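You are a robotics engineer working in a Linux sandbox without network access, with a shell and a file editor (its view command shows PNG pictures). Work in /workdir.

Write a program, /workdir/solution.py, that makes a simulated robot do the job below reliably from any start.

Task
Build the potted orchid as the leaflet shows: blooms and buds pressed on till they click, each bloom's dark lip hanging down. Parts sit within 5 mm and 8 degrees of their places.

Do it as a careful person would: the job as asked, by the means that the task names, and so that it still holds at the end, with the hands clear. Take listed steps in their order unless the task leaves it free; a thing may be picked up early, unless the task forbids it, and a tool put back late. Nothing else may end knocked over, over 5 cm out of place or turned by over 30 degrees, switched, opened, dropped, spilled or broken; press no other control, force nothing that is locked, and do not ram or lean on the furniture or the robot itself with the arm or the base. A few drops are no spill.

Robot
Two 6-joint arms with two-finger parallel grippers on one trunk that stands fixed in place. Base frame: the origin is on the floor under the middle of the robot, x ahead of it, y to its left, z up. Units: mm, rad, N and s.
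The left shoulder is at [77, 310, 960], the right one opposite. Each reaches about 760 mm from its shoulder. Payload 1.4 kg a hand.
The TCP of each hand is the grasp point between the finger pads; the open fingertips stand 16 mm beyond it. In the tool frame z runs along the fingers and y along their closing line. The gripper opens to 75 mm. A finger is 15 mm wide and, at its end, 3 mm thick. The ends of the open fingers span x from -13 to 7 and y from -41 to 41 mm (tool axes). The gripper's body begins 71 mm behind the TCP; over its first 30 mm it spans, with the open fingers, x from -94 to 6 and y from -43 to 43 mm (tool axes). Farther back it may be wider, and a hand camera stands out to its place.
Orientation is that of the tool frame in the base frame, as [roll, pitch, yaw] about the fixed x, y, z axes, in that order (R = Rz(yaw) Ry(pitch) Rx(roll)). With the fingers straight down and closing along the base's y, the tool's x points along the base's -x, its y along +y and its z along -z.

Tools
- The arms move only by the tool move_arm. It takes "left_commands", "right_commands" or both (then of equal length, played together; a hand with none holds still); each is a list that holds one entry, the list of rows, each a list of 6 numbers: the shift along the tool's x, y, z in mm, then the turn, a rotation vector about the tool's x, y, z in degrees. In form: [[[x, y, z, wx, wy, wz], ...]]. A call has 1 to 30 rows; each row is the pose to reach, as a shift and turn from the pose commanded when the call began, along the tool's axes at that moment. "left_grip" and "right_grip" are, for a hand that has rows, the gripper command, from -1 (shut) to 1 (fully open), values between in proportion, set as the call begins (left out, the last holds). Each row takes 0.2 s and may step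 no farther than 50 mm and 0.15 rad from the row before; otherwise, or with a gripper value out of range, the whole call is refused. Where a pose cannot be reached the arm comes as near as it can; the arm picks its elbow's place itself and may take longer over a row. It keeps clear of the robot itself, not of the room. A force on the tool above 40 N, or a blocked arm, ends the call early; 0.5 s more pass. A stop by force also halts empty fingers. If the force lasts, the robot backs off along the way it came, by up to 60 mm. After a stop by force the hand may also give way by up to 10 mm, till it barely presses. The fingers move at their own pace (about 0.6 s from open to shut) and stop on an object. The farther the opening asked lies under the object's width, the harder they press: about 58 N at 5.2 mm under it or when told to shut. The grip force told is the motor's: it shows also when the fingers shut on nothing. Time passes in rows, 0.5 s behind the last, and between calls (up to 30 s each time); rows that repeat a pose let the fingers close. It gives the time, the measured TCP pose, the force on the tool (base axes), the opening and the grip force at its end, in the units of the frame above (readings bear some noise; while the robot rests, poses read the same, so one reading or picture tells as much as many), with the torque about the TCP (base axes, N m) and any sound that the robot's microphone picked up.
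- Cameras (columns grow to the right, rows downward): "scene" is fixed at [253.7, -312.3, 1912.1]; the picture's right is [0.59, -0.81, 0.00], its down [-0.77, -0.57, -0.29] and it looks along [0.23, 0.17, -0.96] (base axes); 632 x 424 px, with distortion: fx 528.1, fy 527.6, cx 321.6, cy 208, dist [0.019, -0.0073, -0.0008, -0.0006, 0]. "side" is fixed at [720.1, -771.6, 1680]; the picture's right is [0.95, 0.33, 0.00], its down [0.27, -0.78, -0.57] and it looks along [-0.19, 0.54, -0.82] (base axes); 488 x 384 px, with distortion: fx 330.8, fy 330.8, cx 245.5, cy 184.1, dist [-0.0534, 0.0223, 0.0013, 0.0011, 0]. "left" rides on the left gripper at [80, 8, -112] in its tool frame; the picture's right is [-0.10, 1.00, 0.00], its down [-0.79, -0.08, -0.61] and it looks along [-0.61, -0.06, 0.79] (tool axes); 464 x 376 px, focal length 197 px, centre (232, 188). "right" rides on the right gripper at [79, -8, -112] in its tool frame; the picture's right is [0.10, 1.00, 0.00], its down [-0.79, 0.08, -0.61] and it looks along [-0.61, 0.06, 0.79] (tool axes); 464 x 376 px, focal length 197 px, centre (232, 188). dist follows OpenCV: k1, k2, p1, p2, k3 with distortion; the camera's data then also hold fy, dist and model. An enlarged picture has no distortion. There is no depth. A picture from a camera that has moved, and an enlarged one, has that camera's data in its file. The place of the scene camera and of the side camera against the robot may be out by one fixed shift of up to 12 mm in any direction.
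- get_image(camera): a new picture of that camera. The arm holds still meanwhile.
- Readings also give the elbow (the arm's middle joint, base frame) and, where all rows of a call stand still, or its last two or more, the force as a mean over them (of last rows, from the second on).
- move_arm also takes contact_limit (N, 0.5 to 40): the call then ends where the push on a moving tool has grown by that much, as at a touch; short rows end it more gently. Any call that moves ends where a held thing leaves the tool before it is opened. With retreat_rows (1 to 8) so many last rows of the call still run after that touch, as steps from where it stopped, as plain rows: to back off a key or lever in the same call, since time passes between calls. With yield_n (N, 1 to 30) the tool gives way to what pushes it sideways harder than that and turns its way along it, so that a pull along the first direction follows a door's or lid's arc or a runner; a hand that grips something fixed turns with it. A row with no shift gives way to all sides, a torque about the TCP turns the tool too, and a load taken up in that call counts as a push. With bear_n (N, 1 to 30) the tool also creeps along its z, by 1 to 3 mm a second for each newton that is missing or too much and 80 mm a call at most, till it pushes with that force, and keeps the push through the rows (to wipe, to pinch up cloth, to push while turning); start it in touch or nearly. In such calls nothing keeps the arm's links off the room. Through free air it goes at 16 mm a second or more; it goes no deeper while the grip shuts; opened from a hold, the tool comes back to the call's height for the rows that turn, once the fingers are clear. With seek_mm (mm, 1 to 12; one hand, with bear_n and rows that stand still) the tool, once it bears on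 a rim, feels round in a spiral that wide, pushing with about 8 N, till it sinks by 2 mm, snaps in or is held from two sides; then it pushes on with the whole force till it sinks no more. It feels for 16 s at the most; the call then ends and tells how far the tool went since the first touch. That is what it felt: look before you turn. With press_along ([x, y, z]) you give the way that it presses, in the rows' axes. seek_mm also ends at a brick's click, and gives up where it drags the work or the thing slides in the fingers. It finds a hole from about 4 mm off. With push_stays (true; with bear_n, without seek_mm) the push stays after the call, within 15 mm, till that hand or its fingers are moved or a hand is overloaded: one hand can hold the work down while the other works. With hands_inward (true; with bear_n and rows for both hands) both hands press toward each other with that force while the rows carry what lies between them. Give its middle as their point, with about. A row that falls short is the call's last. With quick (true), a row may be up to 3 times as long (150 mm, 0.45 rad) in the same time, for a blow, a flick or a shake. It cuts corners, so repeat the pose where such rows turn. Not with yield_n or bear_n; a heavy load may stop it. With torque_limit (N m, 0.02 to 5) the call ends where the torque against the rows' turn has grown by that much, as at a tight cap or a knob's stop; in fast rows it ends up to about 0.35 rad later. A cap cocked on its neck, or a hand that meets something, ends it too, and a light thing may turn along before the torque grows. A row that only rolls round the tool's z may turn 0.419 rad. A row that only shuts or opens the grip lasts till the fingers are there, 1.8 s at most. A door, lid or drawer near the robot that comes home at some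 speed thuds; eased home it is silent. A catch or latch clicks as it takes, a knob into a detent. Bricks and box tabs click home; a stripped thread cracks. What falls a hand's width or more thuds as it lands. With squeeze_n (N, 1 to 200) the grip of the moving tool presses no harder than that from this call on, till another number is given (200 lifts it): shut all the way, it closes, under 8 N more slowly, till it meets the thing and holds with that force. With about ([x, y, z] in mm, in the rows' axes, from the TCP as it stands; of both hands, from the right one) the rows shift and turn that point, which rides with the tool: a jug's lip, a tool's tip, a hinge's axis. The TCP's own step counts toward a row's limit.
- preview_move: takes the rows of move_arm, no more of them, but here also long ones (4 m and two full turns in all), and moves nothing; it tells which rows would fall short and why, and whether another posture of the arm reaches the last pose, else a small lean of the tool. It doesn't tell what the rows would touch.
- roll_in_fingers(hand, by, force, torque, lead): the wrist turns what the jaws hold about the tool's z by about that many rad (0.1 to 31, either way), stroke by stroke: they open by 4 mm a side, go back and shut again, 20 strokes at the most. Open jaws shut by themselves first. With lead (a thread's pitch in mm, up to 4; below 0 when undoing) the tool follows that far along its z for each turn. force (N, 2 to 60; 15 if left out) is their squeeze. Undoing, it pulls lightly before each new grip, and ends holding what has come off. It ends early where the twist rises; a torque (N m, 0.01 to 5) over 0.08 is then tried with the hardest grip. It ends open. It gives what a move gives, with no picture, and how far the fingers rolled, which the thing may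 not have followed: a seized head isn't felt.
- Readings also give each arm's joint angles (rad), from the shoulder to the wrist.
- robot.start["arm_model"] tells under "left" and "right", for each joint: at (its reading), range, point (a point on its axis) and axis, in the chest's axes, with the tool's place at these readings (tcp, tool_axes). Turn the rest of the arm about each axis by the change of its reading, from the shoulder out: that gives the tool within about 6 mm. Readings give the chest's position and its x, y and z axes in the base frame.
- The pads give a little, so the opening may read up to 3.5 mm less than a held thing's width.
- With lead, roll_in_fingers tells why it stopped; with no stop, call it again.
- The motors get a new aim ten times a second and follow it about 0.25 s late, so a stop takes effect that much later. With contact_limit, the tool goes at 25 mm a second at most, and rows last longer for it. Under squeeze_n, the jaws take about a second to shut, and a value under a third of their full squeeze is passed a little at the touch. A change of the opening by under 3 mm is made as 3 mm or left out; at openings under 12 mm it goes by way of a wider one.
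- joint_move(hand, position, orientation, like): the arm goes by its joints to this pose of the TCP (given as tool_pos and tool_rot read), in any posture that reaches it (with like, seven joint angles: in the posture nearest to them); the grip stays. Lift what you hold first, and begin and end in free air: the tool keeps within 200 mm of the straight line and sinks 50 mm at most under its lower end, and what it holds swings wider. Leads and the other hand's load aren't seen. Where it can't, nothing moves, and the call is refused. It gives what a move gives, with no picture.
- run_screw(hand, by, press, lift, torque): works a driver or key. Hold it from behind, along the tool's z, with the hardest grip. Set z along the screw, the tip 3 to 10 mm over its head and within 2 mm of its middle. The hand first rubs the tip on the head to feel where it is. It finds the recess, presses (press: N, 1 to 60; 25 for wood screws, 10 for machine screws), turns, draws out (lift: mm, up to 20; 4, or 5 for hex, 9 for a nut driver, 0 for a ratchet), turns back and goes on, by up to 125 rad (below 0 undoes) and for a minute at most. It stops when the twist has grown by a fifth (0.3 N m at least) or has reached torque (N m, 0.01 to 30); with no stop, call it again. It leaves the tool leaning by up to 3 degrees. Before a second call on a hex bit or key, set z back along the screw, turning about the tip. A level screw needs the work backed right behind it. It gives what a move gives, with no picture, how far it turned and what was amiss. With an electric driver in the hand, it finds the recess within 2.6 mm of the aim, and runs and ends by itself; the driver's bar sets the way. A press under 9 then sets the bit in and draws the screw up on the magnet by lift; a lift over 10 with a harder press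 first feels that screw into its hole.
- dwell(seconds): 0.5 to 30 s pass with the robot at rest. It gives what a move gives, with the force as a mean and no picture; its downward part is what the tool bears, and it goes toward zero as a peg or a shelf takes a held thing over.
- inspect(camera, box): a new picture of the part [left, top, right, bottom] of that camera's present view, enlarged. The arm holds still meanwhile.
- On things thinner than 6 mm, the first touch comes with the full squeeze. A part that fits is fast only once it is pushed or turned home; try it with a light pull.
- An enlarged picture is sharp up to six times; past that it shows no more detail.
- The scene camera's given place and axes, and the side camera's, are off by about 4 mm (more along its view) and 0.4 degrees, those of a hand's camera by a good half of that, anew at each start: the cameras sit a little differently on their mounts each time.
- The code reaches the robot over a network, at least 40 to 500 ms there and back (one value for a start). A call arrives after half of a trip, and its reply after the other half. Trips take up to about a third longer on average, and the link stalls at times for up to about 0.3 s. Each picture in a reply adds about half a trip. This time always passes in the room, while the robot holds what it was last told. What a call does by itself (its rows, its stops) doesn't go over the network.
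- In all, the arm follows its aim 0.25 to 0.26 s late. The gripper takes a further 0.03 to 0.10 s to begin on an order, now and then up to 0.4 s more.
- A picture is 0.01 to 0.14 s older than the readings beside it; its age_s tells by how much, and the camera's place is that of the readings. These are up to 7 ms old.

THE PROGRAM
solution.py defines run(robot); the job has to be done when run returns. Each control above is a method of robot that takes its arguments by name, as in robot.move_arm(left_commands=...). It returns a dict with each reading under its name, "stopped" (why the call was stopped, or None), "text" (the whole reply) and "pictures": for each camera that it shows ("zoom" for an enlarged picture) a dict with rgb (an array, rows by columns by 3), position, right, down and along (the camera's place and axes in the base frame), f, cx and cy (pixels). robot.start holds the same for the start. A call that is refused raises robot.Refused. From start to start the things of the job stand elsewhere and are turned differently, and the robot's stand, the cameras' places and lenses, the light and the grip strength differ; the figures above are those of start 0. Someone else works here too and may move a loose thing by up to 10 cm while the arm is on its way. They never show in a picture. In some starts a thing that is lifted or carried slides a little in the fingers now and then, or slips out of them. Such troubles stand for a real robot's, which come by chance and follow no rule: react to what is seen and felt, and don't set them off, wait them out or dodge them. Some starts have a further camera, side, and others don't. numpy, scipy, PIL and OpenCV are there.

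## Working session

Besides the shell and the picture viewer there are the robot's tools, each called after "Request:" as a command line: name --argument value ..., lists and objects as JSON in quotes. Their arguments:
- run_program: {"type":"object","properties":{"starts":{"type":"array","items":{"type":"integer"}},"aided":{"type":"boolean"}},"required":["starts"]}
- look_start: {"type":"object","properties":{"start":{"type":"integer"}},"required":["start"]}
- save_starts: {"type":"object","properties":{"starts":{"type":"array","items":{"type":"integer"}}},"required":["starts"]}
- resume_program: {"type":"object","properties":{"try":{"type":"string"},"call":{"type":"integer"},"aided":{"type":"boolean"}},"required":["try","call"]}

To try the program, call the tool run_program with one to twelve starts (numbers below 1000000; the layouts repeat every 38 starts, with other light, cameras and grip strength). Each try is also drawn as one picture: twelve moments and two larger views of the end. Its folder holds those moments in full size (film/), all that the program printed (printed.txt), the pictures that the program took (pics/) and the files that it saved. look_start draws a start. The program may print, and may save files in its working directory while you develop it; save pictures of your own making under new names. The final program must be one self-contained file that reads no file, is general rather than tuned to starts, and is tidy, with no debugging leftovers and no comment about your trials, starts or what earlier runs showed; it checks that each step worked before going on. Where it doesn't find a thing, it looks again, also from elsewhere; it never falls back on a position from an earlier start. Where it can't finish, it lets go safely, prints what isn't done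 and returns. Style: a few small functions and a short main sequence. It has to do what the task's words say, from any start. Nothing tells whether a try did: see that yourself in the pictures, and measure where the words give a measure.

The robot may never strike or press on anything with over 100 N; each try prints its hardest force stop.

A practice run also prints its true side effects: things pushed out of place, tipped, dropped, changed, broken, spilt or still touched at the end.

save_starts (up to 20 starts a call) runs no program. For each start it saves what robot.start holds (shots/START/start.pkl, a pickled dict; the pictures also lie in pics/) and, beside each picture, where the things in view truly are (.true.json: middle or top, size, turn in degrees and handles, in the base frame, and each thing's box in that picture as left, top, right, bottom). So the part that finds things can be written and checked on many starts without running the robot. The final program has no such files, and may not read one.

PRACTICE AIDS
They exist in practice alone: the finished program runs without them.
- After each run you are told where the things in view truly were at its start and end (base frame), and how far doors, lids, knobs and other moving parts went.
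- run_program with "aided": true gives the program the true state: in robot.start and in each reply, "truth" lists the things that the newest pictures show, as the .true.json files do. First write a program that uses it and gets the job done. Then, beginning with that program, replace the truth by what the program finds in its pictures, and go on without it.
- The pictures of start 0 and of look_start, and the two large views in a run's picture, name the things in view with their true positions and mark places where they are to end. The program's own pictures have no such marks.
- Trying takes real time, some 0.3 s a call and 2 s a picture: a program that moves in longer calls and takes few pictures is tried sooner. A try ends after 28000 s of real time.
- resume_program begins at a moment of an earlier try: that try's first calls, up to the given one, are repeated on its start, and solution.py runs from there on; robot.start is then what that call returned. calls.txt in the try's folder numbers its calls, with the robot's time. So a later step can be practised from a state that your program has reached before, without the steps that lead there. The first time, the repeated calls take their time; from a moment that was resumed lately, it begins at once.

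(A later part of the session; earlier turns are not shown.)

```bash
cd /workdir; cat dev/src/h_plan.py
```

```text
# ---------------------------------------------------------------- where the parts belong

class Seat:
    """A part's pose in the part that takes it. It goes in by depth against that part's z; the hand may leave it short by slack."""

    def __init__(self, kind, base, T, depth, slack):
        self.kind, self.base, self.T, self.depth, self.slack = kind, base, T, depth, slack
        self.variants = np.array([T @ turn(Z, roll) for roll in range(0, 360, 20 if kind == "bud" else 360)])

    def offset(self, thing, base):
        """How far a thing is out of this seat: across (mm), along (mm) and in angle (degrees)."""
        T = inv(base.T) @ thing.T
        miss = T[:3, 3] - self.T[:3, 3]
        return np.hypot(*miss[:2]), miss[2], angle(T[:3, 2], Z) if self.kind == "bud" else gap(T, self.T)[1]


def leaflet_steps():
    """The seats in the leaflet's order: long leaves, short leaves, then each spike with its blooms and its bud."""
    seats = [Seat(kind, "pot", turn(Z, heading) @ shift(out, 0, SOIL - LEAF_DEPTH), LEAF_DEPTH, 2)
             for kind, heading, out in (("long leaf", 90, 34), ("long leaf", -90, 34), ("short leaf", 0, 28), ("short leaf", 180, 28))]
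    for spike, y in ("tall spike", 14), ("short spike", -14):
        seats.append(Seat(spike, "pot", frame(-X, -Y, (0, y, SOIL - SPIKE_DEPTH)), SPIKE_DEPTH, 2))
        seats += [Seat("bloom" if root else "bud", spike, shift(x, y, COLLAR), PEG_TIP - COLLAR, 4.2) for x, y, root in PEGS[spike]]
    return seats


LEAF_DEPTH, SPIKE_DEPTH = 22.0, 35.0
SEATS = leaflet_steps()


def finished_plant(T):
    """The pot at T and all parts as they will sit in it."""
    parts = [Thing("pot", T)]
    for seat in SEATS:
        parts.append(Thing(seat.kind, seat.T, next(part for part in parts if part.kind == seat.base)))
    return parts


# ---------------------------------------------------------------- choosing grasps and places

BACK_OFF = 40.0  # mm from which the fingers come straight to a grasp
LIFT = 35.0 * Z
HOVER = 20.0  # mm short of its hole at which a part is first looked at
PINCH_ROOM = 18.0  # mm by which the fingers open wider than what they pinch
WEAK = 2.6  # the cost from which a grasp will do for carrying, but not for pushing a part home
DIRECT, RELAYED = "direct", "relayed"
DETOUR = 1.6  # the cost of laying a thing down on its way
AWKWARD = 5.0  # the cost from which two hands are too cramped to work at one peg
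EDGE_ROOM = 60.0  # mm kept between the table's edge and a thing that is laid down
POT_ROOM = 14.0  # mm kept free beside the pot's way


def grip_sites(kind):
    """Where the fingers can hold a thing: middle, closing direction, width, and how much less it is liked."""
    if kind == "bloom":
        return [((0, 0, 13.5), (np.cos(a), np.sin(a), 0), 44.5, 0) for a in np.radians(range(0, 180, 10))]
    if kind == "bud":
        rolled = [(np.sin(a), np.cos(a), 0) for a in np.radians([0, 15, -15, 30, -30])]
        return [((0, 0, z), y, width, cost + abs(y[0])) for y in rolled for z, width, cost in ((17, 15.4, 0), (7, 10, 0.3))]
    if "leaf" in kind:
        rib, normal, half = BLADES[kind]
        return ([((x, 0, z), Y, 14, -x / 8) for x in (0, -2, -3.5) for z in (33, 30, 27)] + [((0, 0, z), X, 5, 0.3) for z in (31, 28)]
                + [((-2, 0, 33), (-0.4 * roll, 1, roll), 14 + 11 * abs(roll), WEAK + abs(roll)) for roll in (0.25, -0.25, 0.45, -0.45)]
                + [(rib[i], Y + normal[i] * roll, 2 * half[i], WEAK + 5 * abs(roll)) for i, roll in ((5, 0), (6, 0), (7, 0), (6, 0.2), (6, -0.2))]
                + [(rib[i] + Y * side * (half[i] - 8), normal[i], 6, WEAK + i / 20) for i in (3, 5, 7) for side in (1, -1)])
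    stem, sites = STEMS[kind], [((0, 39, 0), X, 10, 0.5)]
    for i in range(8, 130, 8):
        across = np.cross(unit(stem[i + 1] - stem[i - 1]), Z)
        sites += [(stem[i], across * np.cos(a) + Z * np.sin(a), 6, abs(i - 45) / 60 + abs(a)) for a in np.radians([0, 20, -20, 40, -40])]
    return sites + [((x, y, 2), (np.cos(a), np.sin(a), 0), 9.5, np.hypot(x, y) / 150 if np.hypot(x, y) < 170 else WEAK)
                    for x, y, _ in PEGS[kind] for a in np.radians(range(0, 180, 15))]


def far_grasps(kind):
    """Tool poses, widths and costs that hold a bloom short of its middle, for one that lies at the end of an arm's reach."""
    return [(turn(Z, heading) @ shift(-short, 0, 13.5) @ turn(Y, 180 - tilt) @ shift(-1.5, 0, -11.5), 44.5 - short / 3, WEAK + short / 4)
            for heading in range(0, 360, 8) for tilt in (51, 54, 57) for short in (2, 6, 10) if kind == "bloom"]


def between_pads(points, spare=1.5):
    """The opening at which the fingers meet some points (tool frame), if they come a little off."""
    x, y, z = points.T
    low, high, inner = (np.interp(spare - z, -FINGER[:, 0], FINGER[:, i]) for i in (1, 2, 3))
    return 2 * (np.abs(y) - inner)[(z < FINGER[0, 0] + spare) & (x > low - spare) & (x < high + spare)].max(initial=0)


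class Grasps:
    """Tool poses in a thing's frame that hold it, with the fingers' width, their opening before and after, and a cost."""

    def __init__(self, kind):
        rows = [(frame(y, X if abs(y[0]) < 0.9 else Z, c) @ turn(Z, a) @ turn(X, flip) @ shift(-1.5, 0, -depth), w, cost + (depth - 7) / 15)
                for c, y, w, cost in grip_sites(kind) for a in range(0, 360, 6) for flip in (90, -90) for depth in (11.5, 7, 9.5)[:2 + (kind == "bud")]]
        T, width, cost = (np.array(v) for v in zip(*rows, *far_grasps(kind)))
        tree, keep = cKDTree(MODELS[kind].skin(1.2)), np.flatnonzero((np.abs(T[:, 2, 2]) > 0.45) | (kind not in STEMS))
        for back, wider, least in (0, 1, -0.6), (0, 15, 2.5), (12, 15, 2.5), (25, 15, 2.5):
            parts = np.array_split(keep, len(keep) // 1000 + 1)
            keep = np.concatenate([k[gap_to(tree, carry(T[k] @ shift(z=-back), hand_balls(width[k] + wider)), 3).min(1) > least] for k in parts])
        if "leaf" in kind:
            on_blade = np.array([between_pads(apply(inv(T[k]), tree.data)) - width[k] if cost[k] < WEAK else 0 for k in keep])
            cost[keep] += np.maximum(on_blade - 0.8, 0) / 2.5
            keep = keep[on_blade < 3.5]
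        self.T, self.width, self.cost = T[keep], width[keep], cost[keep]
        self.opening, self.release = self.width + 15, np.maximum(self.width + 9, 14)
        if kind == "bloom":
            self.cost += np.arccos(-self.T[:, 2, 2].clip(-1, 1))
        if kind == "bud":
            self.cost += np.maximum(-self.T[:, 2, 2] - 0.5, 0)

    def likeness(self, k):
        """For each grasp, how like one of them it is (0 to 1)."""
        return np.maximum(1 - np.linalg.norm((self.T - self.T[k]) * [1, 1, 1, 0.04], axis=(1, 2)), 0)


grasps_of = functools.lru_cache(None)(Grasps)


class Station:
    """Poses, any of which will do, at which a hand takes or leaves a thing; the way out from there, and the obstacles.

    pinches tells for each arm how its partner could pinch the thing home meanwhile: costs and the room that the partner takes.
    """

    def __init__(self, poses, away, space, firm=False, pinches=None):
        self.poses, self.away, self.space, self.firm, self.pinches = np.reshape(poses, (-1, 4, 4)), away, space, firm, pinches
        self.known = {}

    def crowding(self, arm, poses, openings):
        """For tool poses there: a cost for lack of room, infinite where the hand can't come and go."""
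        keys = [(arm, T.tobytes(), opening) for T, opening in zip(poses, openings)]
        new = [i for i, key in enumerate(keys) if key not in self.known]
        if new:
            self.known.update(zip([keys[i] for i in new], self.measure(arm, poses[new], openings[new])))
        return np.array([self.known[key] for key in keys])

    def measure(self, arm, poses, openings):
        cost = self.partnering(arm, poses, openings) if self.pinches else np.zeros(len(poses))
        left = np.flatnonzero(np.isfinite(cost))
        for out, back, least in (0, 0, -2.6), (0, BACK_OFF, 4), (1, 0, 2), (0, 4, 0), (0, 18, 1.5), (0.5, 0, 1):
            if len(left) and (self.away.any() or not out):
                room = self.space.room(arm, shift(*out * self.away) @ poses[left] @ shift(z=-back), openings[left], enough=least + 4)
                cost[left] += np.where(room > least, (least + 4 - room) / 8, np.inf)
                left = left[room > least]
        for pivot in (-12, -7, 7, 12) if self.firm and len(left) else ():
            room = self.space.room(arm, poses[left] @ pivoted(Y, pivot), openings[left], enough=0)
            cost[left] += np.clip(-1 - room, 0, 4) * 20 / pivot ** 2
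        return cost

    def partnering(self, arm, poses, openings):
        balls, cost = arm.balls(arm.kin.inverse(poses)[0], openings - 10), np.full(len(poses), np.inf)
        for effort, partner in self.pinches[arm]:
            left = np.flatnonzero(cost > effort / 3)
            left = left[partner.clearance(balls[left, :2 * len(FINGER_BALLS):3], 2, False) > 1.5]
            room = partner.clearance(balls[left], 6, False)
            cost[left] = np.minimum(cost[left], np.where(room > 1.5, effort / 3 + (6 - room) / 8, np.inf))
        return cost


def swept(cell, arm, P, opening):
    """An arm that comes straight to a tool pose, as an obstacle."""
    qs = arm.joints(P @ np.array([shift(z=-back) for back in (0, BACK_OFF / 2, BACK_OFF)]))
    return Space(cell.table, [], np.concatenate(arm.balls(qs, opening)), berth=0)


def seat_station(cell, seat, plant):
    """Where a hand leaves a part in its seat, on a plant built so far; on a peg, if it can be, with room for the other hand to pinch."""
    base, short, space, pinches = next(part for part in plant if part.kind == seat.base), seat.slack / 2, Space(cell.table, plant), {}
    if seat.base != "pot":
        poses, cost = clear_pinches(cell.table, seat.kind, base.T @ seat.T, plant)
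        for arm in cell.arms:
            costs = rank_pinches(arm, seat.kind, poses, cost, space, 100)
            pinches[cell.other(arm)] = [(costs[k], swept(cell, arm, poses[k], pinch_opening(seat.kind))) for k in some_of(costs / 2, 20, cell.rng)]
    for partners in pinches, None:
        station = Station(base.T @ shift(z=short) @ seat.variants, base.T[:3, 2] * (seat.depth - short + HOVER), space, True, partners)
        if not partners or easiest(cell.arms, seat.kind, goal=station) < AWKWARD:
            return station


def strain(arm, poses):
    """For tool poses: a cost for being near the end of the arm's reach, infinite beyond, or near where it had a setback."""
    qs, margin = arm.kin.inverse(poses)
    cost = 6 * np.maximum(0.3 - margin, 0) + sum(1.5 * np.maximum(1 - travel(qs, q) / 300, 0) for q in arm.setbacks)
    return np.where(margin > 0.05, cost, np.inf).reshape(poses.shape[:-2])


def rank(arm, cost, stops, wanted=1):
    """Costs of options that each take the hand to some stops (station, tool poses, openings), the cheapest few at least."""
    cost = cost + sum(strain(arm, poses) for _, poses, _ in stops)
    order, total = np.argsort(cost, kind="stable")[:np.isfinite(cost).sum()], np.full(len(cost), np.inf)
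    for i in range(0, len(order), 100):
        part = order[i:i + 100]
        if (total < cost[part[0]] + 0.4).sum() >= wanted:
            break
        total[part] = cost[part]
        for station, poses, openings in stops:
            part = part[np.isfinite(total[part])]
            total[part] += station.crowding(arm, poses[part], np.broadcast_to(openings, len(cost))[part])
    return total


def rank_grasps(arm, kind, start=None, goal=None, wanted=1):
    """For each grasp, the cost of taking a thing at one station and of leaving it at another; either may be left out."""
    grasps, n = grasps_of(kind), len(goal.poses) if goal else 1
    k = np.tile(np.arange(len(grasps.T)), n)
    stops = [(goal, (goal.poses[:, None] @ grasps.T).reshape(-1, 4, 4), grasps.release[k])] if goal else []
    stops += [(start, start.poses @ grasps.T[k], grasps.opening[k])] if start else []
    cost = np.where((grasps.cost >= WEAK) & bool(goal and goal.firm), np.inf, grasps.cost)
    cost += sum(0.8 * grasps.likeness(i) for tried, i in arm.tried if tried == kind)
    return rank(arm, cost[k], stops, wanted).reshape(n, -1).min(0)


def cheapest(arms, costs):
    """Cost, arm and number of the best option, given a function that tells an arm's costs."""
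    options = [(np.r_[costs(arm), np.inf], arm) for arm in arms]
    return min(((cost.min(), arm, cost.argmin()) for cost, arm in options), key=lambda option: option[0])


def easiest(arms, kind, start=None, goal=None):
    return min(rank_grasps(arm, kind, start, goal).min() for arm in arms)


def some_of(costs, n, rng):
    """The numbers of up to n finite costs, mostly of the cheapest."""
    return np.argsort(costs + rng.exponential(0.7, len(costs)))[:min(n, np.isfinite(costs).sum())]


def beside_hand(cell, kind, local, width, costs):
    """The costs of grasps, with more for coming near a hand that holds the thing at local, and then opens and draws back."""
    grasps, k, total = grasps_of(kind), some_of(costs, 250, cell.rng), np.full(len(costs), np.inf)
    giver = carry(np.array([shift(z=-back) for back in (0, 0, 15, 30)]), hand_balls(width + np.array([0, 15, 15, 15])))
    space = Space(cell.table, [], giver.reshape(-1, 4), berth=0)
    total[k] = costs[k] + 1 + (local @ grasps.T[k])[:, 2, 2]
    for back in 0, 20, 40:
        k = k[np.isfinite(total[k])]
        room = space.clearance(carry(local @ grasps.T[k] @ shift(z=-back), hand_balls(grasps.opening[k])), 12, False)
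        total[k] += np.where(room > 3, (12 - room) / 12, np.inf)
    return total


def rank_relays(cell, arm, kind, start, goal):
    """For some grasps, the cost of taking a thing at one station and of handing it over for the other hand to leave at another."""
    grasps, first = grasps_of(kind), rank_grasps(arm, kind, start, wanted=400)
    second, total = rank_grasps(cell.other(arm), kind, goal=goal, wanted=100), np.full(len(first), np.inf)
    for k in some_of(first / 3, 30, cell.rng):
        total[k] = first[k] / 2 + beside_hand(cell, kind, inv(grasps.T[k]), grasps.width[k], second).min()
    return total


def best_grasp(cell, thing, goal, arms=None, relayed=False):
    start, ranking = Station(thing.T, LIFT * thing.loose, cell.space(without=[thing])), functools.partial(rank_relays, cell) if relayed else rank_grasps
    return cheapest(arms or cell.arms, lambda arm: ranking(arm, thing.kind, start, goal))


def find_meeting(cell, giver, goal):
    """A tool pose in mid-air at which the other hand can take over what a hand holds, and its grasp, which suits a goal."""
    thing, taker, space, grasps = giver.held, cell.other(giver), cell.space(), grasps_of(giver.held.kind)
    costs = beside_hand(cell, thing.kind, thing.local, giver.width, rank_grasps(taker, thing.kind, goal=goal, wanted=300))
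    ks, poses = some_of(2 * costs, 25, cell.rng), np.tile(np.eye(4), (12000, 1, 1))
    poses[:, :3, :3] = Rotation.random(len(poses), cell.rng).as_matrix()
    poses[:, :3, 3] = cell.rng.uniform((cell.table[0, 0] + 80, -300, TABLE + 80), (600, 300, TABLE + 400), (len(poses), 3))
    poses = poses[np.isfinite(strain(giver, poses))]
    cost = costs[ks] + (strain(giver, poses) + poses[:, 2, 3] / 300)[:, None] + strain(taker, poses[:, None] @ thing.local @ grasps.T[ks])
    best = np.argsort(cost.min(1, initial=np.inf))[:400]
    for i in best[space.room(giver, poses[best], giver.width, giver.load, 25) >= 25]:
        if np.isfinite(cost[i]).any():
            k, backs = ks[cost[i].argmin()], np.array([shift(z=-back) for back in (0, 40, 80)])
            coming, giving = poses[i] @ thing.local @ grasps.T[k] @ backs, Space(cell.table, [], giver.balls(giver.joints(poses[i]))[0], berth=0)
            if min(space.room(giver, poses[i] @ backs, giver.width).min(), space.room(taker, coming, grasps.opening[k]).min(),
                   4 * giving.room(taker, coming, grasps.opening[k]).min()) > 11:
                return poses[i], k
    raise Trouble(f"the hands can't pass a {thing.kind} on")


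def resting_places(cell, thing, up, shunned=np.zeros((0, 3))):
    """Poses in which a thing could be laid down that way up, clear of all else and of some shunned points. Small things may lie on boards."""
    others = [t for t in cell.things if t is not thing and t.kind not in ("leaflet", "pad") + FIXTURES * (thing.kind in FLOWERS)]
    tree = cKDTree(np.concatenate([t.skin for t in others] + [shunned])[:, :2])
    paper = cKDTree(cell.all("leaflet")[0].skin)
    rng, low, high = cell.rng, cell.table[0] + EDGE_ROOM, (700, cell.table[1, 1] - EDGE_ROOM)
    poses = np.array([shift(*rng.uniform(low, high), 0) @ level(up, rng.uniform(0, 360)) @ shift(*-thing.model.middle) for _ in range(8000)])
    points = apply(poses, thing.model.skin(9))
    points[..., 2] += TABLE - points[..., 2].min()
    free = inside(cell.table, points).min(1) > EDGE_ROOM
    if "spike" not in thing.kind:
        free &= ground(cell.things, points, 6).max(1) == ground(cell.things, points, -6).min(1)
    free[free] = tree.query(points[free][..., :2], distance_upper_bound=20)[0].min(1) > 18
    free[free] = paper.query(points[free], distance_upper_bound=50)[0].min(1) > 45
    return np.array([settle(thing.kind, T, cell.things) for T in poses[free][:2500]]).reshape(-1, 4, 4)


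def handiness(places, kind, costs, rng):
    """For resting poses of one tilt: how well some arms get there with the grasps that have a finite cost for them (0: not at all)."""
    grasps, total = grasps_of(kind), np.zeros(len(places))
    for arm in costs if len(places) else ():
        which = np.flatnonzero(np.isfinite(costs[arm]))
        balls = carry(places[0] @ grasps.T[which], hand_balls(grasps.opening[which]))
        which = which[(balls[..., 2] - balls[..., 3]).min(1, initial=FAR) > apply(places[0], MODELS[kind].vertices)[:, 2].min() - 2]
        if len(which):
            which = which[some_of(costs[arm][which], 70, rng)]
            total += np.exp(-costs[arm][which] - 2 * strain(arm, places[:, None] @ grasps.T[which])).sum(1)
    return total


def find_stopover(cell, thing, goal, shunned=np.zeros((0, 3)), future=()):
    """A station to lay a thing down at, and the cost of going on to a goal by way of it. future: parts to come.

    If there is none to go on from, it is one where an arm that suits the goal, or else any, can take the thing easily.
    """
    kind, now, later = thing.kind, cell.space(without=[thing]), cell.space(without=[thing], more=future)
    start, places = Station(thing.T, LIFT, now), {}
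    onward, anyhow = {arm: rank_grasps(arm, kind, goal=goal, wanted=300) for arm in cell.arms}, dict.fromkeys(cell.arms, grasps_of(kind).cost)
    nearer = {arm: anyhow[arm] for arm in cell.arms if np.isfinite(onward[arm]).any()}
    for aim, takers in (goal, onward), (None, nearer), (None, anyhow):
        for up in dict.fromkeys([tuple(LAID[kind]), tuple(min(RESTS[kind], key=lambda up: angle(up, thing.T[2, :3])))]):
            if up not in places:
                poses = resting_places(cell, thing, up, np.concatenate([shunned] + [part.skin for part in future]))
                places[up] = poses, handiness(poses, kind, {arm: rank_grasps(arm, kind, start, wanted=300) for arm in cell.arms}, cell.rng)
            poses, there = places[up]
            score, options = np.minimum(there, 0.3) * np.sqrt(handiness(poses, kind, takers, cell.rng)), []
            for T in poses[some_of(np.where(score > 0, -4 * np.log(score + 1e-30), np.inf), 30, cell.rng)]:
                if len(options) < 4:
                    stopover = Station(T, LIFT, now)
                    cost = easiest(takers, kind, Station(T, LIFT, later), aim) + easiest(cell.arms, kind, start, stopover) / 2
                    options += [(cost + max(1 - inside(cell.table, T[:3, 3]) / 130, 0), stopover)] if cost < np.inf else []
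            if options:
                cost, stopover = min(options, key=lambda option: option[0])
                return cost if aim else 20.0 if takers is nearer else 40.0, stopover
    return np.inf, None


def choose_way(cell, things, goal, detour):
    """One of some things, rather a left one, and its way to a goal: direct, relayed by the other hand, or over a stopover."""
    def best():
        return min(options, key=lambda option: option[0] - option[1].middle[1] / 300)

    kind, options = things[0].kind, [(best_grasp(cell, thing, goal)[0], thing, DIRECT) for thing in things]
    fair = easiest(cell.arms, kind, goal=goal) + detour + 0.5
    if best()[0] > fair:
        options += [(best_grasp(cell, thing, goal, relayed=True)[0], thing, RELAYED) for thing in things if kind not in FLOWERS]
    for thing in sorted(things, key=lambda thing: best_grasp(cell, thing, None)[0] - thing.middle[1] / 300)[:3] if best()[0] > fair else ():
        cost, stopover = find_stopover(cell, thing, goal)
        options.insert(0, (cost + detour, thing, stopover))
        if best()[0] < fair + 2:
            break
    if best()[0] >= 20:
        options += [(best_grasp(cell, thing, goal, relayed=True)[0], thing, RELAYED) for thing in things if kind in FLOWERS]
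    return best()[1:]


def find_spare_place(cell, arm):
    """A resting pose for what a hand holds, however it holds it."""
    thing, space, options = arm.held, cell.space(), []
    for up in RESTS[thing.kind]:
        places = resting_places(cell, thing, up)
        poses = shift(z=LIFT[2]) @ places @ inv(thing.local)
        room = space.room(arm, poses, arm.width + 20, enough=LIFT[2])
        cost = strain(arm, poses) - room / 8 + angle(up, LAID[thing.kind]) / 30 - np.minimum(inside(cell.table, places[:, :3, 3]), 120) / 60
        options += [(c, T) for c, T in zip(cost[room > 5], places[room > 5])]
    if not options:
        raise Trouble(f"there is no room to lay down a {thing.kind}")
    return min(options, key=lambda option: option[0])[1]


@functools.lru_cache(None)
def pinch_poses(kind):
    """Tool poses, in the frame of a bloom or bud on its peg, with a finger before it and one behind the peg; their costs and span."""
    top = MODELS[kind].vertices[:, 2].max() + 2
    rows = [(shift(z=top / 2 - 3.5) @ turn(Z, heading) @ turn(X, 90 + tilt) @ turn(Z, roll) @ shift(z=tilt / 20 - 11) @ turn(Z, flip) @ shift(-1.5),
             tilt / 12 + abs(roll) / 10) for heading in range(0, 360, 5) for tilt in (0, 7, 14) for roll in (0, -7, 7) for flip in (0, 180)]
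    return *(np.array(v) for v in zip(*rows)), top + 7


def pinch_opening(kind):
    return pinch_poses(kind)[2] + PINCH_ROOM


def clear_pinches(table, kind, T, rest):
    """The pinches of a part seated at T that keep the hand off the rest of the plant, and their costs."""
    poses, cost, span = pinch_poses(kind)
    poses, space = T @ poses, Space(table, rest)
    keep = np.flatnonzero(poses[:, 2, 2] < 0.2)
    for wider, back, least in (3, 0, -1), (PINCH_ROOM, 0, 1.5), (PINCH_ROOM, 16, 1.5), (PINCH_ROOM, 32, 2):
        keep = keep[space.clearance(carry(poses[keep] @ shift(z=-back), hand_balls(span + wider)), 3, False) > least] if len(keep) else keep
    return poses[keep], cost[keep]


def rank_pinches(arm, kind, poses, cost, space, wanted=1):
    return rank(arm, cost, [(Station(poses, 0 * Z, space), poses, pinch_opening(kind))], wanted)


def pot_path(start, end):
    """Poses on the pot's way to its place; the last stretch goes straight toward the robot."""
    before = shift(np.clip(start[0, 3] - end[0, 3], 0, 25)) @ end
    legs = [(A, B, int(max(np.array(gap(A, B)) / (5, 3))) + 1) for A, B in ((start, before), (before, end))]
    return np.array([between(A, B, (i + 1) / n) for A, B, n in legs for i in range(n)])


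def pot_track(start, end):
    """Points that the pot's sides sweep over on its way."""
    sides = [apply(turn(Z, a), box([50.5], np.linspace(-50.5, 50.5, 15), [0])) for a in range(0, 360, 90)]
    return apply(pot_path(start, end), np.concatenate(sides)).reshape(-1, 3)


def in_track(thing, track):
    return cKDTree(track[:, :2]).query(apply(thing.T, thing.model.skin(5))[:, :2], distance_upper_bound=POT_ROOM)[0].min() < POT_ROOM


def clear_grasps(table, kind, T, rest):
    """The firm grasps of a part seated at T that keep the hand off the rest of the plant, and their costs."""
    grasps, space = grasps_of(kind), Space(table, rest)
    room = [space.clearance(carry(T @ grasps.T @ shift(z=-back), hand_balls(grasps.release)), 5, False) for back in (0, BACK_OFF)]
    keep = (np.min(room, 0) > 1) & (grasps.cost < WEAK)
    return T @ grasps.T[keep], grasps.cost[keep]


def unpaired(cell, T):
    """For the pot at T, a cost for the outermost pegs, at which one hand has to hold the bud while the other pinches it."""
    plant, cost = finished_plant(T), 0
    for i, seat in enumerate(SEATS):
        if seat.kind == "bud":
            station = seat_station(cell, seat, plant[:i + 1])
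            cost += np.interp(easiest(cell.arms, "bud", goal=station), (1, AWKWARD), (0, 0.1)) if station.pinches else 0.15
    return cost


def choose_pot_place(cell):
    """Where the pot can be dragged to so that the arms reach every leaf and pinch every peg, with few things in the way."""
    plant, fixtures = finished_plant(shift(z=TABLE)), [t for t in cell.things if t.kind in FIXTURES]
    needs = [(clear_pinches if part.kind in FLOWERS else clear_grasps)(cell.table, part.kind, part.T, plant[:i])
             for i, part in enumerate(plant) if i and part.kind not in STEMS]
    near = [t for t in cell.things if t.loose and np.linalg.norm(t.middle - cell.pot.middle) < 400 + t.model.radius]

    def blocked(start, end):
        return (ground(fixtures, pot_track(start, end), 5) > TABLE).any()

    def margin(arm, poses):
        return np.minimum(arm.kin.inverse(poses)[1], arm.kin.inverse(poses @ shift(z=-BACK_OFF))[1] + 0.03)

    def merit(T):
        if blocked(cell.pot.T, T):
            return -9
        y, off_centre, track = T[1, 3], abs(T[1, 0] - np.sin(np.arctan2(T[1, 3], T[0, 3]))), pot_track(cell.pot.T, T)
        reach = min(max((margin(arm, shift(4, 0, -TABLE) @ T @ turn(Z, off) @ poses) - 0.03 * cost).max() for arm in cell.arms)
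                    for poses, cost in needs for off in (-2.5, 2.5))
        effort = sum(0.02 + 0.04 * (t.kind in STEMS) for t in near if in_track(t, track)) + abs(y - cell.pot.T[1, 3]) / 8e3 + off_centre / 4
        return np.interp(reach, (-1, 0.1, 0.18), (-4, 0.1, 0.18)) - effort - np.interp(y, (-75, -30, 0), (0, 0.05, 0.15))

    places, checked = [], []
    for y, yaw in itertools.product(range(-185, 126, 10), range(-20, 6, 5)):
        row = (shift(x, y, TABLE) @ turn(Z, yaw) for x in max(cell.table[0, 0] + 172, 430) + np.arange(0, 80, 4))
        places += [shift(x) @ T for T in itertools.islice((T for T in row if not blocked(T, T)), 1) for x in (0, 20, 40)]
    for value, T in sorted(((merit(T), T) for T in places), key=lambda option: -option[0]):
        if len(checked) > 11 or any(best > value - 0.01 for best, _ in checked):
            break
        if not any(np.less(gap(T, U), (15, 3)).all() for _, U in checked):
            checked.append((value - unpaired(cell, T), T))
    return max(checked, key=lambda option: option[0])[1]
```

```bash
cd /workdir; cat dev/src/j_hand.py
```

```text
# ---------------------------------------------------------------- taking things and laying them down

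EMPTY = 2.0  # mm of opening under which the fingers hold nothing
GRIP_FORCES = {"bloom": 20, "bud": 25, "long leaf": 35, "short leaf": 35, "tall spike": 45, "short spike": 45}


def come_in(arm, P):
    """Bring the fingers from their back-off to the tool pose P."""
    arm.approach(P @ shift(z=-20), -12 * P[:3, 2], 1.3, 10 * Z, 3)
    arm.enter(P, P[:3, 2])


def grasp(cell, arm, thing, k):
    """Shut the fingers on a thing with one of its grasps."""
    grasps = grasps_of(thing.kind)
    P = thing.T @ grasps.T[k]
    arm.grip(grasps.opening[k])
    cell.go(arm, arm.joints(P @ shift(z=-BACK_OFF)))
    come_in(arm, P)
    arm.tried.append((thing.kind, k))
    if gap(arm.T, P)[0] < 6:
        arm.grip(0, GRIP_FORCES[thing.kind])
    if arm.width < EMPTY or not -7 < arm.width - grasps.width[k] < 5:
        arm.grip(grasps.opening[k])
        arm.back_off(BACK_OFF)
        raise Trouble(f"the fingers missed a {thing.kind}")
    arm.take(thing)
    thing.local = shift(y=-apply(thing.local, apply(grasps.T[k], 9 * Z))[1]) @ thing.local


def check_hold(cell, arm):
    """See how the thing lies in the hand, or that it is gone."""
    thing, local = arm.held, arm.held.local
    if arm.width < EMPTY:
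        arm.let_go(20)
        cell.forget(thing)
        raise Trouble(f"a {thing.kind} isn't in the hand")
    views = close_views(cell, [arm], thing, apply(arm.T, 12 * Z), min(thing.model.radius + 18, 70))
    for pivot in 0, -70, 70, -140, 140:
        thing.local = pivoted(Y, pivot) @ local
        if locate(cell, [thing], views):
            return
    thing.local = local


def pick_up(cell, thing, goal, relayed=False):
    """Lift a thing with a grasp that suits a goal. Return the arm, or None if a close look shows that there is no such grasp."""
    kind, (cost, arm, k) = thing.kind, best_grasp(cell, thing, goal, relayed=relayed)
    if cost < np.inf:
        thing = examine(cell, arm, thing, thing.T @ grasps_of(kind).T[k])
        if not thing:
            raise Trouble(f"a {kind} isn't where it was")
        cost, arm, k = best_grasp(cell, thing, goal, [arm], relayed)
    if cost == np.inf:
        return None
    grasp(cell, arm, thing, k)
    arm.straight(shift(*LIFT) @ arm.aim, 5.0)
    check_hold(cell, arm)
    return arm


def hand_over(cell, giver, goal):
    """Pass the held thing to the other hand, which takes it so that it can go to a goal. Return that arm."""
    thing, taker, grasps = giver.held, cell.other(giver), grasps_of(giver.held.kind)
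    T, k = find_meeting(cell, giver, goal)
    cell.go(giver, giver.joints(T))
    check_hold(cell, giver)
    cell.go(taker, taker.joints(thing.T @ grasps.T[k] @ shift(z=-BACK_OFF)))
    if not look(cell, [taker, giver], [thing], apply(thing.T @ grasps.T[k], 9 * Z), min(thing.model.radius + 18, 70)):
        raise Trouble(f"the {taker.side} camera doesn't see the {thing.kind} in the other hand")
    grasp(cell, taker, thing, k)
    giver.let_go(giver.width + 15, taker)
    giver.back_off(BACK_OFF)
    check_hold(cell, taker)
    return taker


def release(cell, arm, base=None):
    """Open as far as there is room, and draw back."""
    openings = np.maximum(arm.width + np.array([20, 16, 11]), 14)
    room = cell.space().clearance(carry(np.tile(arm.T, (3, 1, 1)), hand_balls(openings)), 2, False)
    arm.let_go(openings[room.argmax()], base)
    arm.back_off(BACK_OFF)


def lay_down(cell, arm, T):
    """Lay the held thing down at a pose, or as near above it as the hand can go."""
    cell.go(arm, arm.joints(shift(*LIFT) @ T @ inv(arm.held.local)))
    check_hold(cell, arm)
    P = T @ inv(arm.held.local)
    balls = carry(P[None], hand_balls(arm.width + 12))[0]
    sunk = (ground(cell.things, balls[:, :3]) + balls[:, 3] - balls[:, 2]).max()
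    arm.enter(shift(z=max(sunk, 0) + 0.5) @ P, -Z)
    release(cell, arm)


def move_aside(cell, thing, stopover):
    """Lay a thing down at a stopover. If none was found, look closely at how it lies."""
    if stopover is None:
        found = examine(cell, cell.nearer(thing.middle), thing)
        if not found or best_grasp(cell, found, None)[0] == np.inf:
            raise Trouble(f"no hand gets hold of a {thing.kind}")
    elif arm := pick_up(cell, thing, stopover):
        lay_down(cell, arm, stopover.poses[0])


def fetch(cell, kind, goal):
    """Take a loose thing of a kind so that it can go to a goal, and return the arm."""
    for detours in range(5):
        thing, way = choose_way(cell, cell.loose(kind) or sweep(cell, kind), goal, DETOUR * (1 + 2 * detours))
        if way not in (DIRECT, RELAYED):
            move_aside(cell, thing, way)
        elif arm := pick_up(cell, thing, goal, way is RELAYED):
            return hand_over(cell, arm, goal) if way is RELAYED else arm
    raise Trouble(f"no grasp takes a {kind} to its place")


# ---------------------------------------------------------------- moving the pot

POT_GRIPS = [(shift(z=SOIL - 5) @ turn(Z, yaw) @ turn(Y, 180 - tilt) @ shift(-1, 0, -15), 53.5 if yaw % 180 else 65.5)
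             for yaw in range(0, 360, 90) for tilt in range(-5, 46, 10)]  # fingertips in two opposite slots, and their opening


def clear_away(cell, place, track):
    """Move aside what lies in the pot's track, or without a track, what would be out of reach beside the plant."""
    plant = finished_plant(place)
    for thing in sorted((t for t in cell.things if t.loose), key=lambda t: t.middle[0]):
        last = max(i for i, seat in enumerate(SEATS) if seat.kind == thing.kind)
        future = plant[:last + 1]
        for moves in itertools.count():
            later = Station(thing.T, LIFT, cell.space(without=[thing], more=future))
            if thing not in cell.things or not (in_track(thing, track) if len(track) else easiest(cell.arms, thing.kind, later) == np.inf):
                break
            if moves > 3:
                raise Trouble(f"a {thing.kind} stays in the way")
            move_aside(cell, thing, find_stopover(cell, thing, seat_station(cell, SEATS[last], future), track, future)[1])


def choose_pot_grip(cell, path):
    """The arm, grip and opening that take the pot farthest along a path, and that part of the path."""
    space, options = cell.space(without=[cell.pot]), []
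    for arm in cell.arms:
        for grip, opening in POT_GRIPS:
            poses = np.r_[[shift(z=30) @ cell.pot.T, cell.pot.T], path] @ grip
            margin = np.where(space.room(arm, poses, opening) > 8, arm.kin.inverse(poses)[1], 0)
            n = np.r_[margin > 0.08, False].argmin()
            options.append((n + margin[:n].min(initial=1), arm, grip, opening, path[:max(n - 2, 0)]))
    _, arm, grip, opening, stretch = max(options, key=lambda option: option[0])
    if not len(stretch):
        raise Trouble("no hand can move the pot")
    return arm, grip, opening, stretch


def sight_soil(cell, arms):
    if not look(cell, arms, [cell.pot], apply(cell.pot.T, SOIL * Z), 70):
        raise Trouble("the pot isn't where it was")


def drag_pot(cell, path):
    """Hook the fingertips into two slots, and slide the pot along a path as far as that grip allows."""
    pot = cell.pot
    arm, grip, opening, path = choose_pot_grip(cell, path)
    cell.park(cell.other(arm))
    arm.grip(opening)
    cell.go(arm, arm.joints(shift(z=28) @ pot.T @ grip))
    for height in 14, 9:
        sight_soil(cell, [arm])
        arm.approach(shift(z=height) @ pot.T @ grip, 10 * Z, 0.8, 15 * Z, 3)
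    try:
        arm.enter(pot.T @ grip, -Z)
        arm.grip(0, 40)
        if abs(arm.width - opening + 3.5) > 2.5:
            raise Trouble("the fingertips missed the pot's slots")
        held = inv(arm.T) @ pot.T
        arm.follow(arm.joints(shift(z=pot.T[2, 3] - TABLE + 2) @ path @ inv(held)))
        for _ in range(5):
            pot.T = upright(arm.T @ held, 7)
            sight_soil(cell, [arm])
            held, behind = inv(arm.T) @ pot.T, twist(inv(pot.T) @ path[-1]) * [1, 1, 0, 0, 0, 1]
            if np.hypot(*behind[:2]) < 3 and abs(behind[5]) < 0.025:
                break
            arm.straight(pot.T @ untwist(0.9 * behind) @ inv(pot.T) @ arm.aim, 3.0)
    finally:
        arm.straight(arm.T)
        arm.grip(opening)
        arm.straight(shift(z=35) @ arm.aim, 5.0)
    sight_soil(cell, [arm])


def place_pot(cell):
    """Bring the pot to where both hands can work on the whole plant."""
    place = choose_pot_place(cell)
    clear_away(cell, place, pot_track(cell.pot.T, place))
    for _ in range(5):
        if np.less(gap(upright(cell.pot.T), place), (7, 3)).all():
            return
        drag_pot(cell, pot_path(upright(cell.pot.T), place))
    raise Trouble("the pot doesn't get to its place")


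# ---------------------------------------------------------------- putting parts in

def mouth(seat, base):
    """The frame at which a part first meets its seat; z is the way out."""
    return base.T @ shift(*seat.T[:3, 3] + seat.depth * Z)


def watch_seat(cell, arm, seat, elsewhere=False):
    M = mouth(seat, cell.one(seat.base))
    heights, slant = ([4, 22], 0.6) if seat.base == "pot" else ([-6, 7], 0.15)
    return watch(cell, arm, apply(M, box([-4, 4], [-4, 4], heights)), M[:3, 2], slant, elsewhere)


def bring_pot_along(pot, spike, before):
    """Put a change of a spike's pose in the pot down to the pot, as far as the play in its slot doesn't explain it."""
    T, root, yaw = spike.T, SPIKE_DEPTH * Y, np.degrees(np.arctan2(-spike.local[1, 2], -spike.local[0, 2]))
    turned = pot.T @ turn(Z, yaw - np.clip(yaw, -4.5, 4.5))
    pot.T = shift(*apply(T, root) - apply(turned @ before, root)) @ turned
    spike.T = T


def sight_seat(cell, arms, seat, thing):
    """Locate a part and what takes it; tell whether both are seen."""
    base = cell.one(seat.base)
    if base is cell.pot:
        return look(cell, arms, [base, thing], (mouth(seat, base)[:3, 3] + thing.T[:3, 3]) / 2 + 12 * Z, 75)
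    before = base.local
    seen = look(cell, arms, [base, thing], (mouth(seat, base)[:3, 3] + thing.middle) / 2, 48)
    bring_pot_along(cell.pot, base, before)
    return seen


def sight_held(cell, arms, seat):
    """Locate the held part and what takes it; the other camera moves if it has to."""
    for second_try in False, True:
        if (not second_try or watch_seat(cell, arms[-1], seat, True)) and sight_seat(cell, arms, seat, arms[0].held):
            return
    raise Trouble(f"the {seat.kind} isn't seen at its seat")


def choose_variant(cell, arm, seat, goal):
    """The way round in which the held part goes into its seat most easily, or None if it lies badly in the hand."""
    base, space, to_tool = cell.one(seat.base), cell.space(), inv(arm.held.local)
    poses = [base.T @ shift(z=height) @ seat.variants @ to_tool for height in (seat.slack, seat.depth + HOVER)]
    room = np.minimum(*[space.room(arm, T, arm.width + 11, enough=8) for T in poses])
    cost = np.minimum(strain(arm, poses[0]), 2) + np.minimum(goal.crowding(arm, goal.poses @ to_tool, np.full(len(room), arm.width + 10)), 4)
    merit = np.where(room > -3, room - 2 * cost - travel(arm.kin.inverse(poses[1])[0], arm.q) / 400, -np.inf)
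    return seat.variants[merit.argmax()] if room.max() > -3 else None


def nearest_variant(seat, thing, base):
    return min(seat.variants, key=lambda variant: gap(base.T @ variant, thing.T)[1])


def trial_pose(base, variant, misses):
    """A part's seated pose; after misses, one that is a little aside, each time another way."""
    return base.T @ shift(*turn(Z, 137 * misses)[:3, 0] * min(0.4 * misses, 1.6)) @ variant


def work_in(cell, arms, seat, variant):
    """Work the held part into its seat by short pushes, looking after each. Where it catches, aim off against its drift."""
    arm, thing, base, firm = arms[0], arms[0].held, cell.one(seat.base), seat.base == "pot"
    last, stuck, pushes, misses, hindered, hover, drift = np.inf, 0, 0, 0, 0, 5 if firm else 2, np.zeros(3)
    for _ in range(36):
        across, along, degrees = seat.offset(thing, base)
        stuck, last, inside_by = stuck + 1 if along > last - 0.7 else 0, along, seat.depth - along
        way, goal, to_tool = base.T[:3, 2], trial_pose(base, variant, misses), inv(thing.local)
        aside = np.cross(way, np.cross(thing.T[:3, 3] - goal[:3, 3], way))
        astray = np.linalg.norm(aside)
        if along < seat.slack and across < (5 if firm else 3) and degrees < 4.5 + stuck or inside_by > 15 and stuck > 2:
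            return
        if firm and inside_by > 5.5 and across < 5:
            goal[:3, 3] = apply(thing.T, variant[2, :3] * inside_by / 2) - way * (inside_by / 2 + min(along + 3, 14))
            arm.wiggle(goal @ to_tool, -way, 1.2, min(3.0 * stuck + 2, 12))
        elif pushes < (5 if firm and inside_by > 1.5 else 3) and inside_by > -4 - hover and astray < (3 if pushes else 1.5 + 0.5 * firm) and degrees < 4 + pushes:
            step = 4.5 + (0 if firm else 1.5 * pushes) - min(inside_by, 0)
            force = min(4.0 * pushes, 12) if firm and inside_by > -0.7 else 0
            arm.wiggle(shift(*way * max(along - step, -1 - 2 * stuck) - drift * (inside_by < 1.5)) @ goal @ to_tool, -way, 1.2 + 0.3 * pushes, force)
            pushes += 1
        else:
            if pushes and inside_by < 1.5 and astray > 2:
                drift = drift + aside * (0.7 if seat.kind in STEMS else 0.25)
            misses, pushes, last = misses + (pushes > 0), 0, np.inf
            if inside_by > -1:
                arm.relax()
                arm.straight(shift(*way * (inside_by + 12) + (0 if firm else aside / max(astray / 2, 1))) @ arm.aim, 2.5)
            else:
                goal = shift(*way * (seat.depth + hover)) @ trial_pose(base, variant, misses)
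                hindered += arm.approach(goal @ to_tool, 10 * way, 0.7 + 0.6 * firm, thing.local[:3, 3], 3) > 3 + firm
        if hindered > 3 or misses > 6:
            break
        sight_held(cell, arms, seat)
    raise Trouble(f"the {seat.kind} doesn't go in")


def ease_off(cell, arms, seat, rest):
    """Let a spike that was pushed back come forward to its rest pose, with the held part still deep on its peg."""
    arm, spike = arms[0], cell.one(seat.base)
    for _ in range(5):
        bent = (inv(spike.T @ seat.T) @ rest @ seat.T)[2, 3]
        if bent < 2 or seat.offset(arm.held, spike)[1] > 3.1:
            break
        arm.straight(shift(*spike.T[:3, 2] * np.clip(bent / 2, 1.5, 3)) @ arm.aim, 0.6)
        sight_held(cell, arms, seat)
    if (along := seat.offset(arm.held, spike)[1]) > 3.5:
        arm.straight(shift(*spike.T[:3, 2] * (2.5 - along)) @ arm.aim, 0.6)


def press_home(cell, arms, seat, rest):
    """Pinch the held part on with the other hand. Failing that, leave it so that the spike doesn't fling it off when it is let go."""
    thing = arms[0].held
    for effort in range(4):
        with contextlib.suppress(Trouble):
            pinch(cell, seat, thing, effort)
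        if thing.clicked:
            return
        if not effort:
            ease_off(cell, arms, seat, rest)
    arms[0].slacken()


def bring(cell, seat):
    """Fetch a part and hold it before its seat. Return the arm."""
    goal = seat_station(cell, seat, cell.plant)
    arm = fetch(cell, seat.kind, goal)
    if choose_variant(cell, arm, seat, goal) is None:
        arm = hand_over(cell, arm, goal)
    variant = choose_variant(cell, arm, seat, goal)
    if variant is None:
        raise Trouble(f"the {seat.kind} lies badly in the hand")
    cell.go(arm, arm.joints(cell.one(seat.base).T @ shift(z=seat.depth + HOVER) @ variant @ inv(arm.held.local)))
    return arm


def put_in(cell, arm, seat):
    """Work the part that a hand holds at its seat in while the other camera watches, press it home and let go. Return the arms that see it."""
    thing, base, helper = arm.held, cell.one(seat.base), cell.other(arm)
    arms, variant = [arm, helper], nearest_variant(seat, thing, base)
    try:
        if not watch_seat(cell, helper, seat):
            raise Trouble(f"the {helper.side} camera can't watch the {seat.kind} go in")
        sight_held(cell, arms, seat)
        rest = base.T
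        work_in(cell, arms, seat, variant)
        if seat.base != "pot":
            press_home(cell, arms, seat, rest)
    except Trouble:
        arm.straight(shift(*base.T[:3, 2] * max(seat.depth + HOVER - seat.offset(thing, base)[1], 0)) @ arm.aim)
        raise
    arm.relax()
    release(cell, arm, base)
    thing.local[:2, 3] = seat.T[:2, 3]
    if thing.clicked:
        thing.local = variant.copy()
    cell.seated[seat] = thing
    return arms if base is cell.pot else [arm]


def check_seat(cell, arms, seat):
    """How far a part is out of its seat (along, degrees), seen from where some cameras are or else from elsewhere; None if it isn't there."""
    thing = cell.seated[seat]
    nearest = min(cell.arms, key=lambda arm: np.linalg.norm(arm.eye[:3, 3] - thing.middle))
    for arm, elsewhere in (None, False), (nearest, False), (cell.other(nearest), False), (nearest, True):
        if (watch_seat(cell, arm, seat, elsewhere) if arm else arms) and sight_seat(cell, [arm] if arm else arms, seat, thing):
            across, along, degrees = seat.offset(thing, thing.parent)
            if across < 5 and along < seat.depth:
                return along, degrees
        thing.local = nearest_variant(seat, thing, thing.parent)
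    return None


def regrip(cell, seat):
    """Take hold of a part that sits askew or short, and work it in again."""
    thing = cell.seated[seat]
    cost, arm, k = best_grasp(cell, thing, None)
    if cost == np.inf:
        raise Trouble(f"no hand gets at the {seat.kind} in its seat")
    grasp(cell, arm, thing, k)
    del cell.seated[seat]
    return put_in(cell, arm, seat)


def aim_pinch(cell, arm, seat, thing, P):
    """A tool pose at a peg, set right by a look. While the other hand holds the part, its own view of things is kept."""
    spike, holder, known = cell.one(seat.base), thing.parent, [(part, part.local) for part in cell.things]
    on_spike = inv(spike.T) @ P
    thing.attach(spike)
    sight_seat(cell, [arm], seat, thing)
    P, thing.parent = spike.T @ on_spike, holder
    for part, local in known if holder is not spike else ():
        part.local = local
    return P


def pinch(cell, seat, thing, effort=0):
    """Squeeze a bloom or bud onto its peg, harder and harder till it clicks; the other hand may still hold it. Return the arm."""
    spike, opening, free = cell.one(seat.base), pinch_opening(seat.kind), [arm for arm in cell.arms if not arm.held]
    space = cell.space() if thing.parent is spike else cell.space(balls=thing.parent.balls(thing.parent.q)[0], berth=0)
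    poses, cost = clear_pinches(cell.table, seat.kind, spike.T @ seat.T, [t for t in cell.plant if t is not thing])
    cost, arm, k = cheapest(free, lambda arm: rank_pinches(arm, seat.kind, poses, cost + effort * cell.rng.random(len(cost)), space))
    if cost == np.inf:
        raise Trouble(f"no hand gets to pinch the {seat.kind}")
    arm.setbacks.append(arm.joints(poses[k]))
    arm.grip(opening)
    cell.go(arm, arm.joints(poses[k] @ shift(z=-BACK_OFF)))
    start, arm.heard = arm.aim, ""
    try:
        come_in(arm, aim_pinch(cell, arm, seat, thing, poses[k]))
        for force in 34, 45, 58:
            if not thing.clicked:
                arm.grip(0, force)
                thing.clicked = "snap" in arm.heard
    finally:
        arm.grip(opening)
        arm.straight(start, 7.0)
    return [arm]
```

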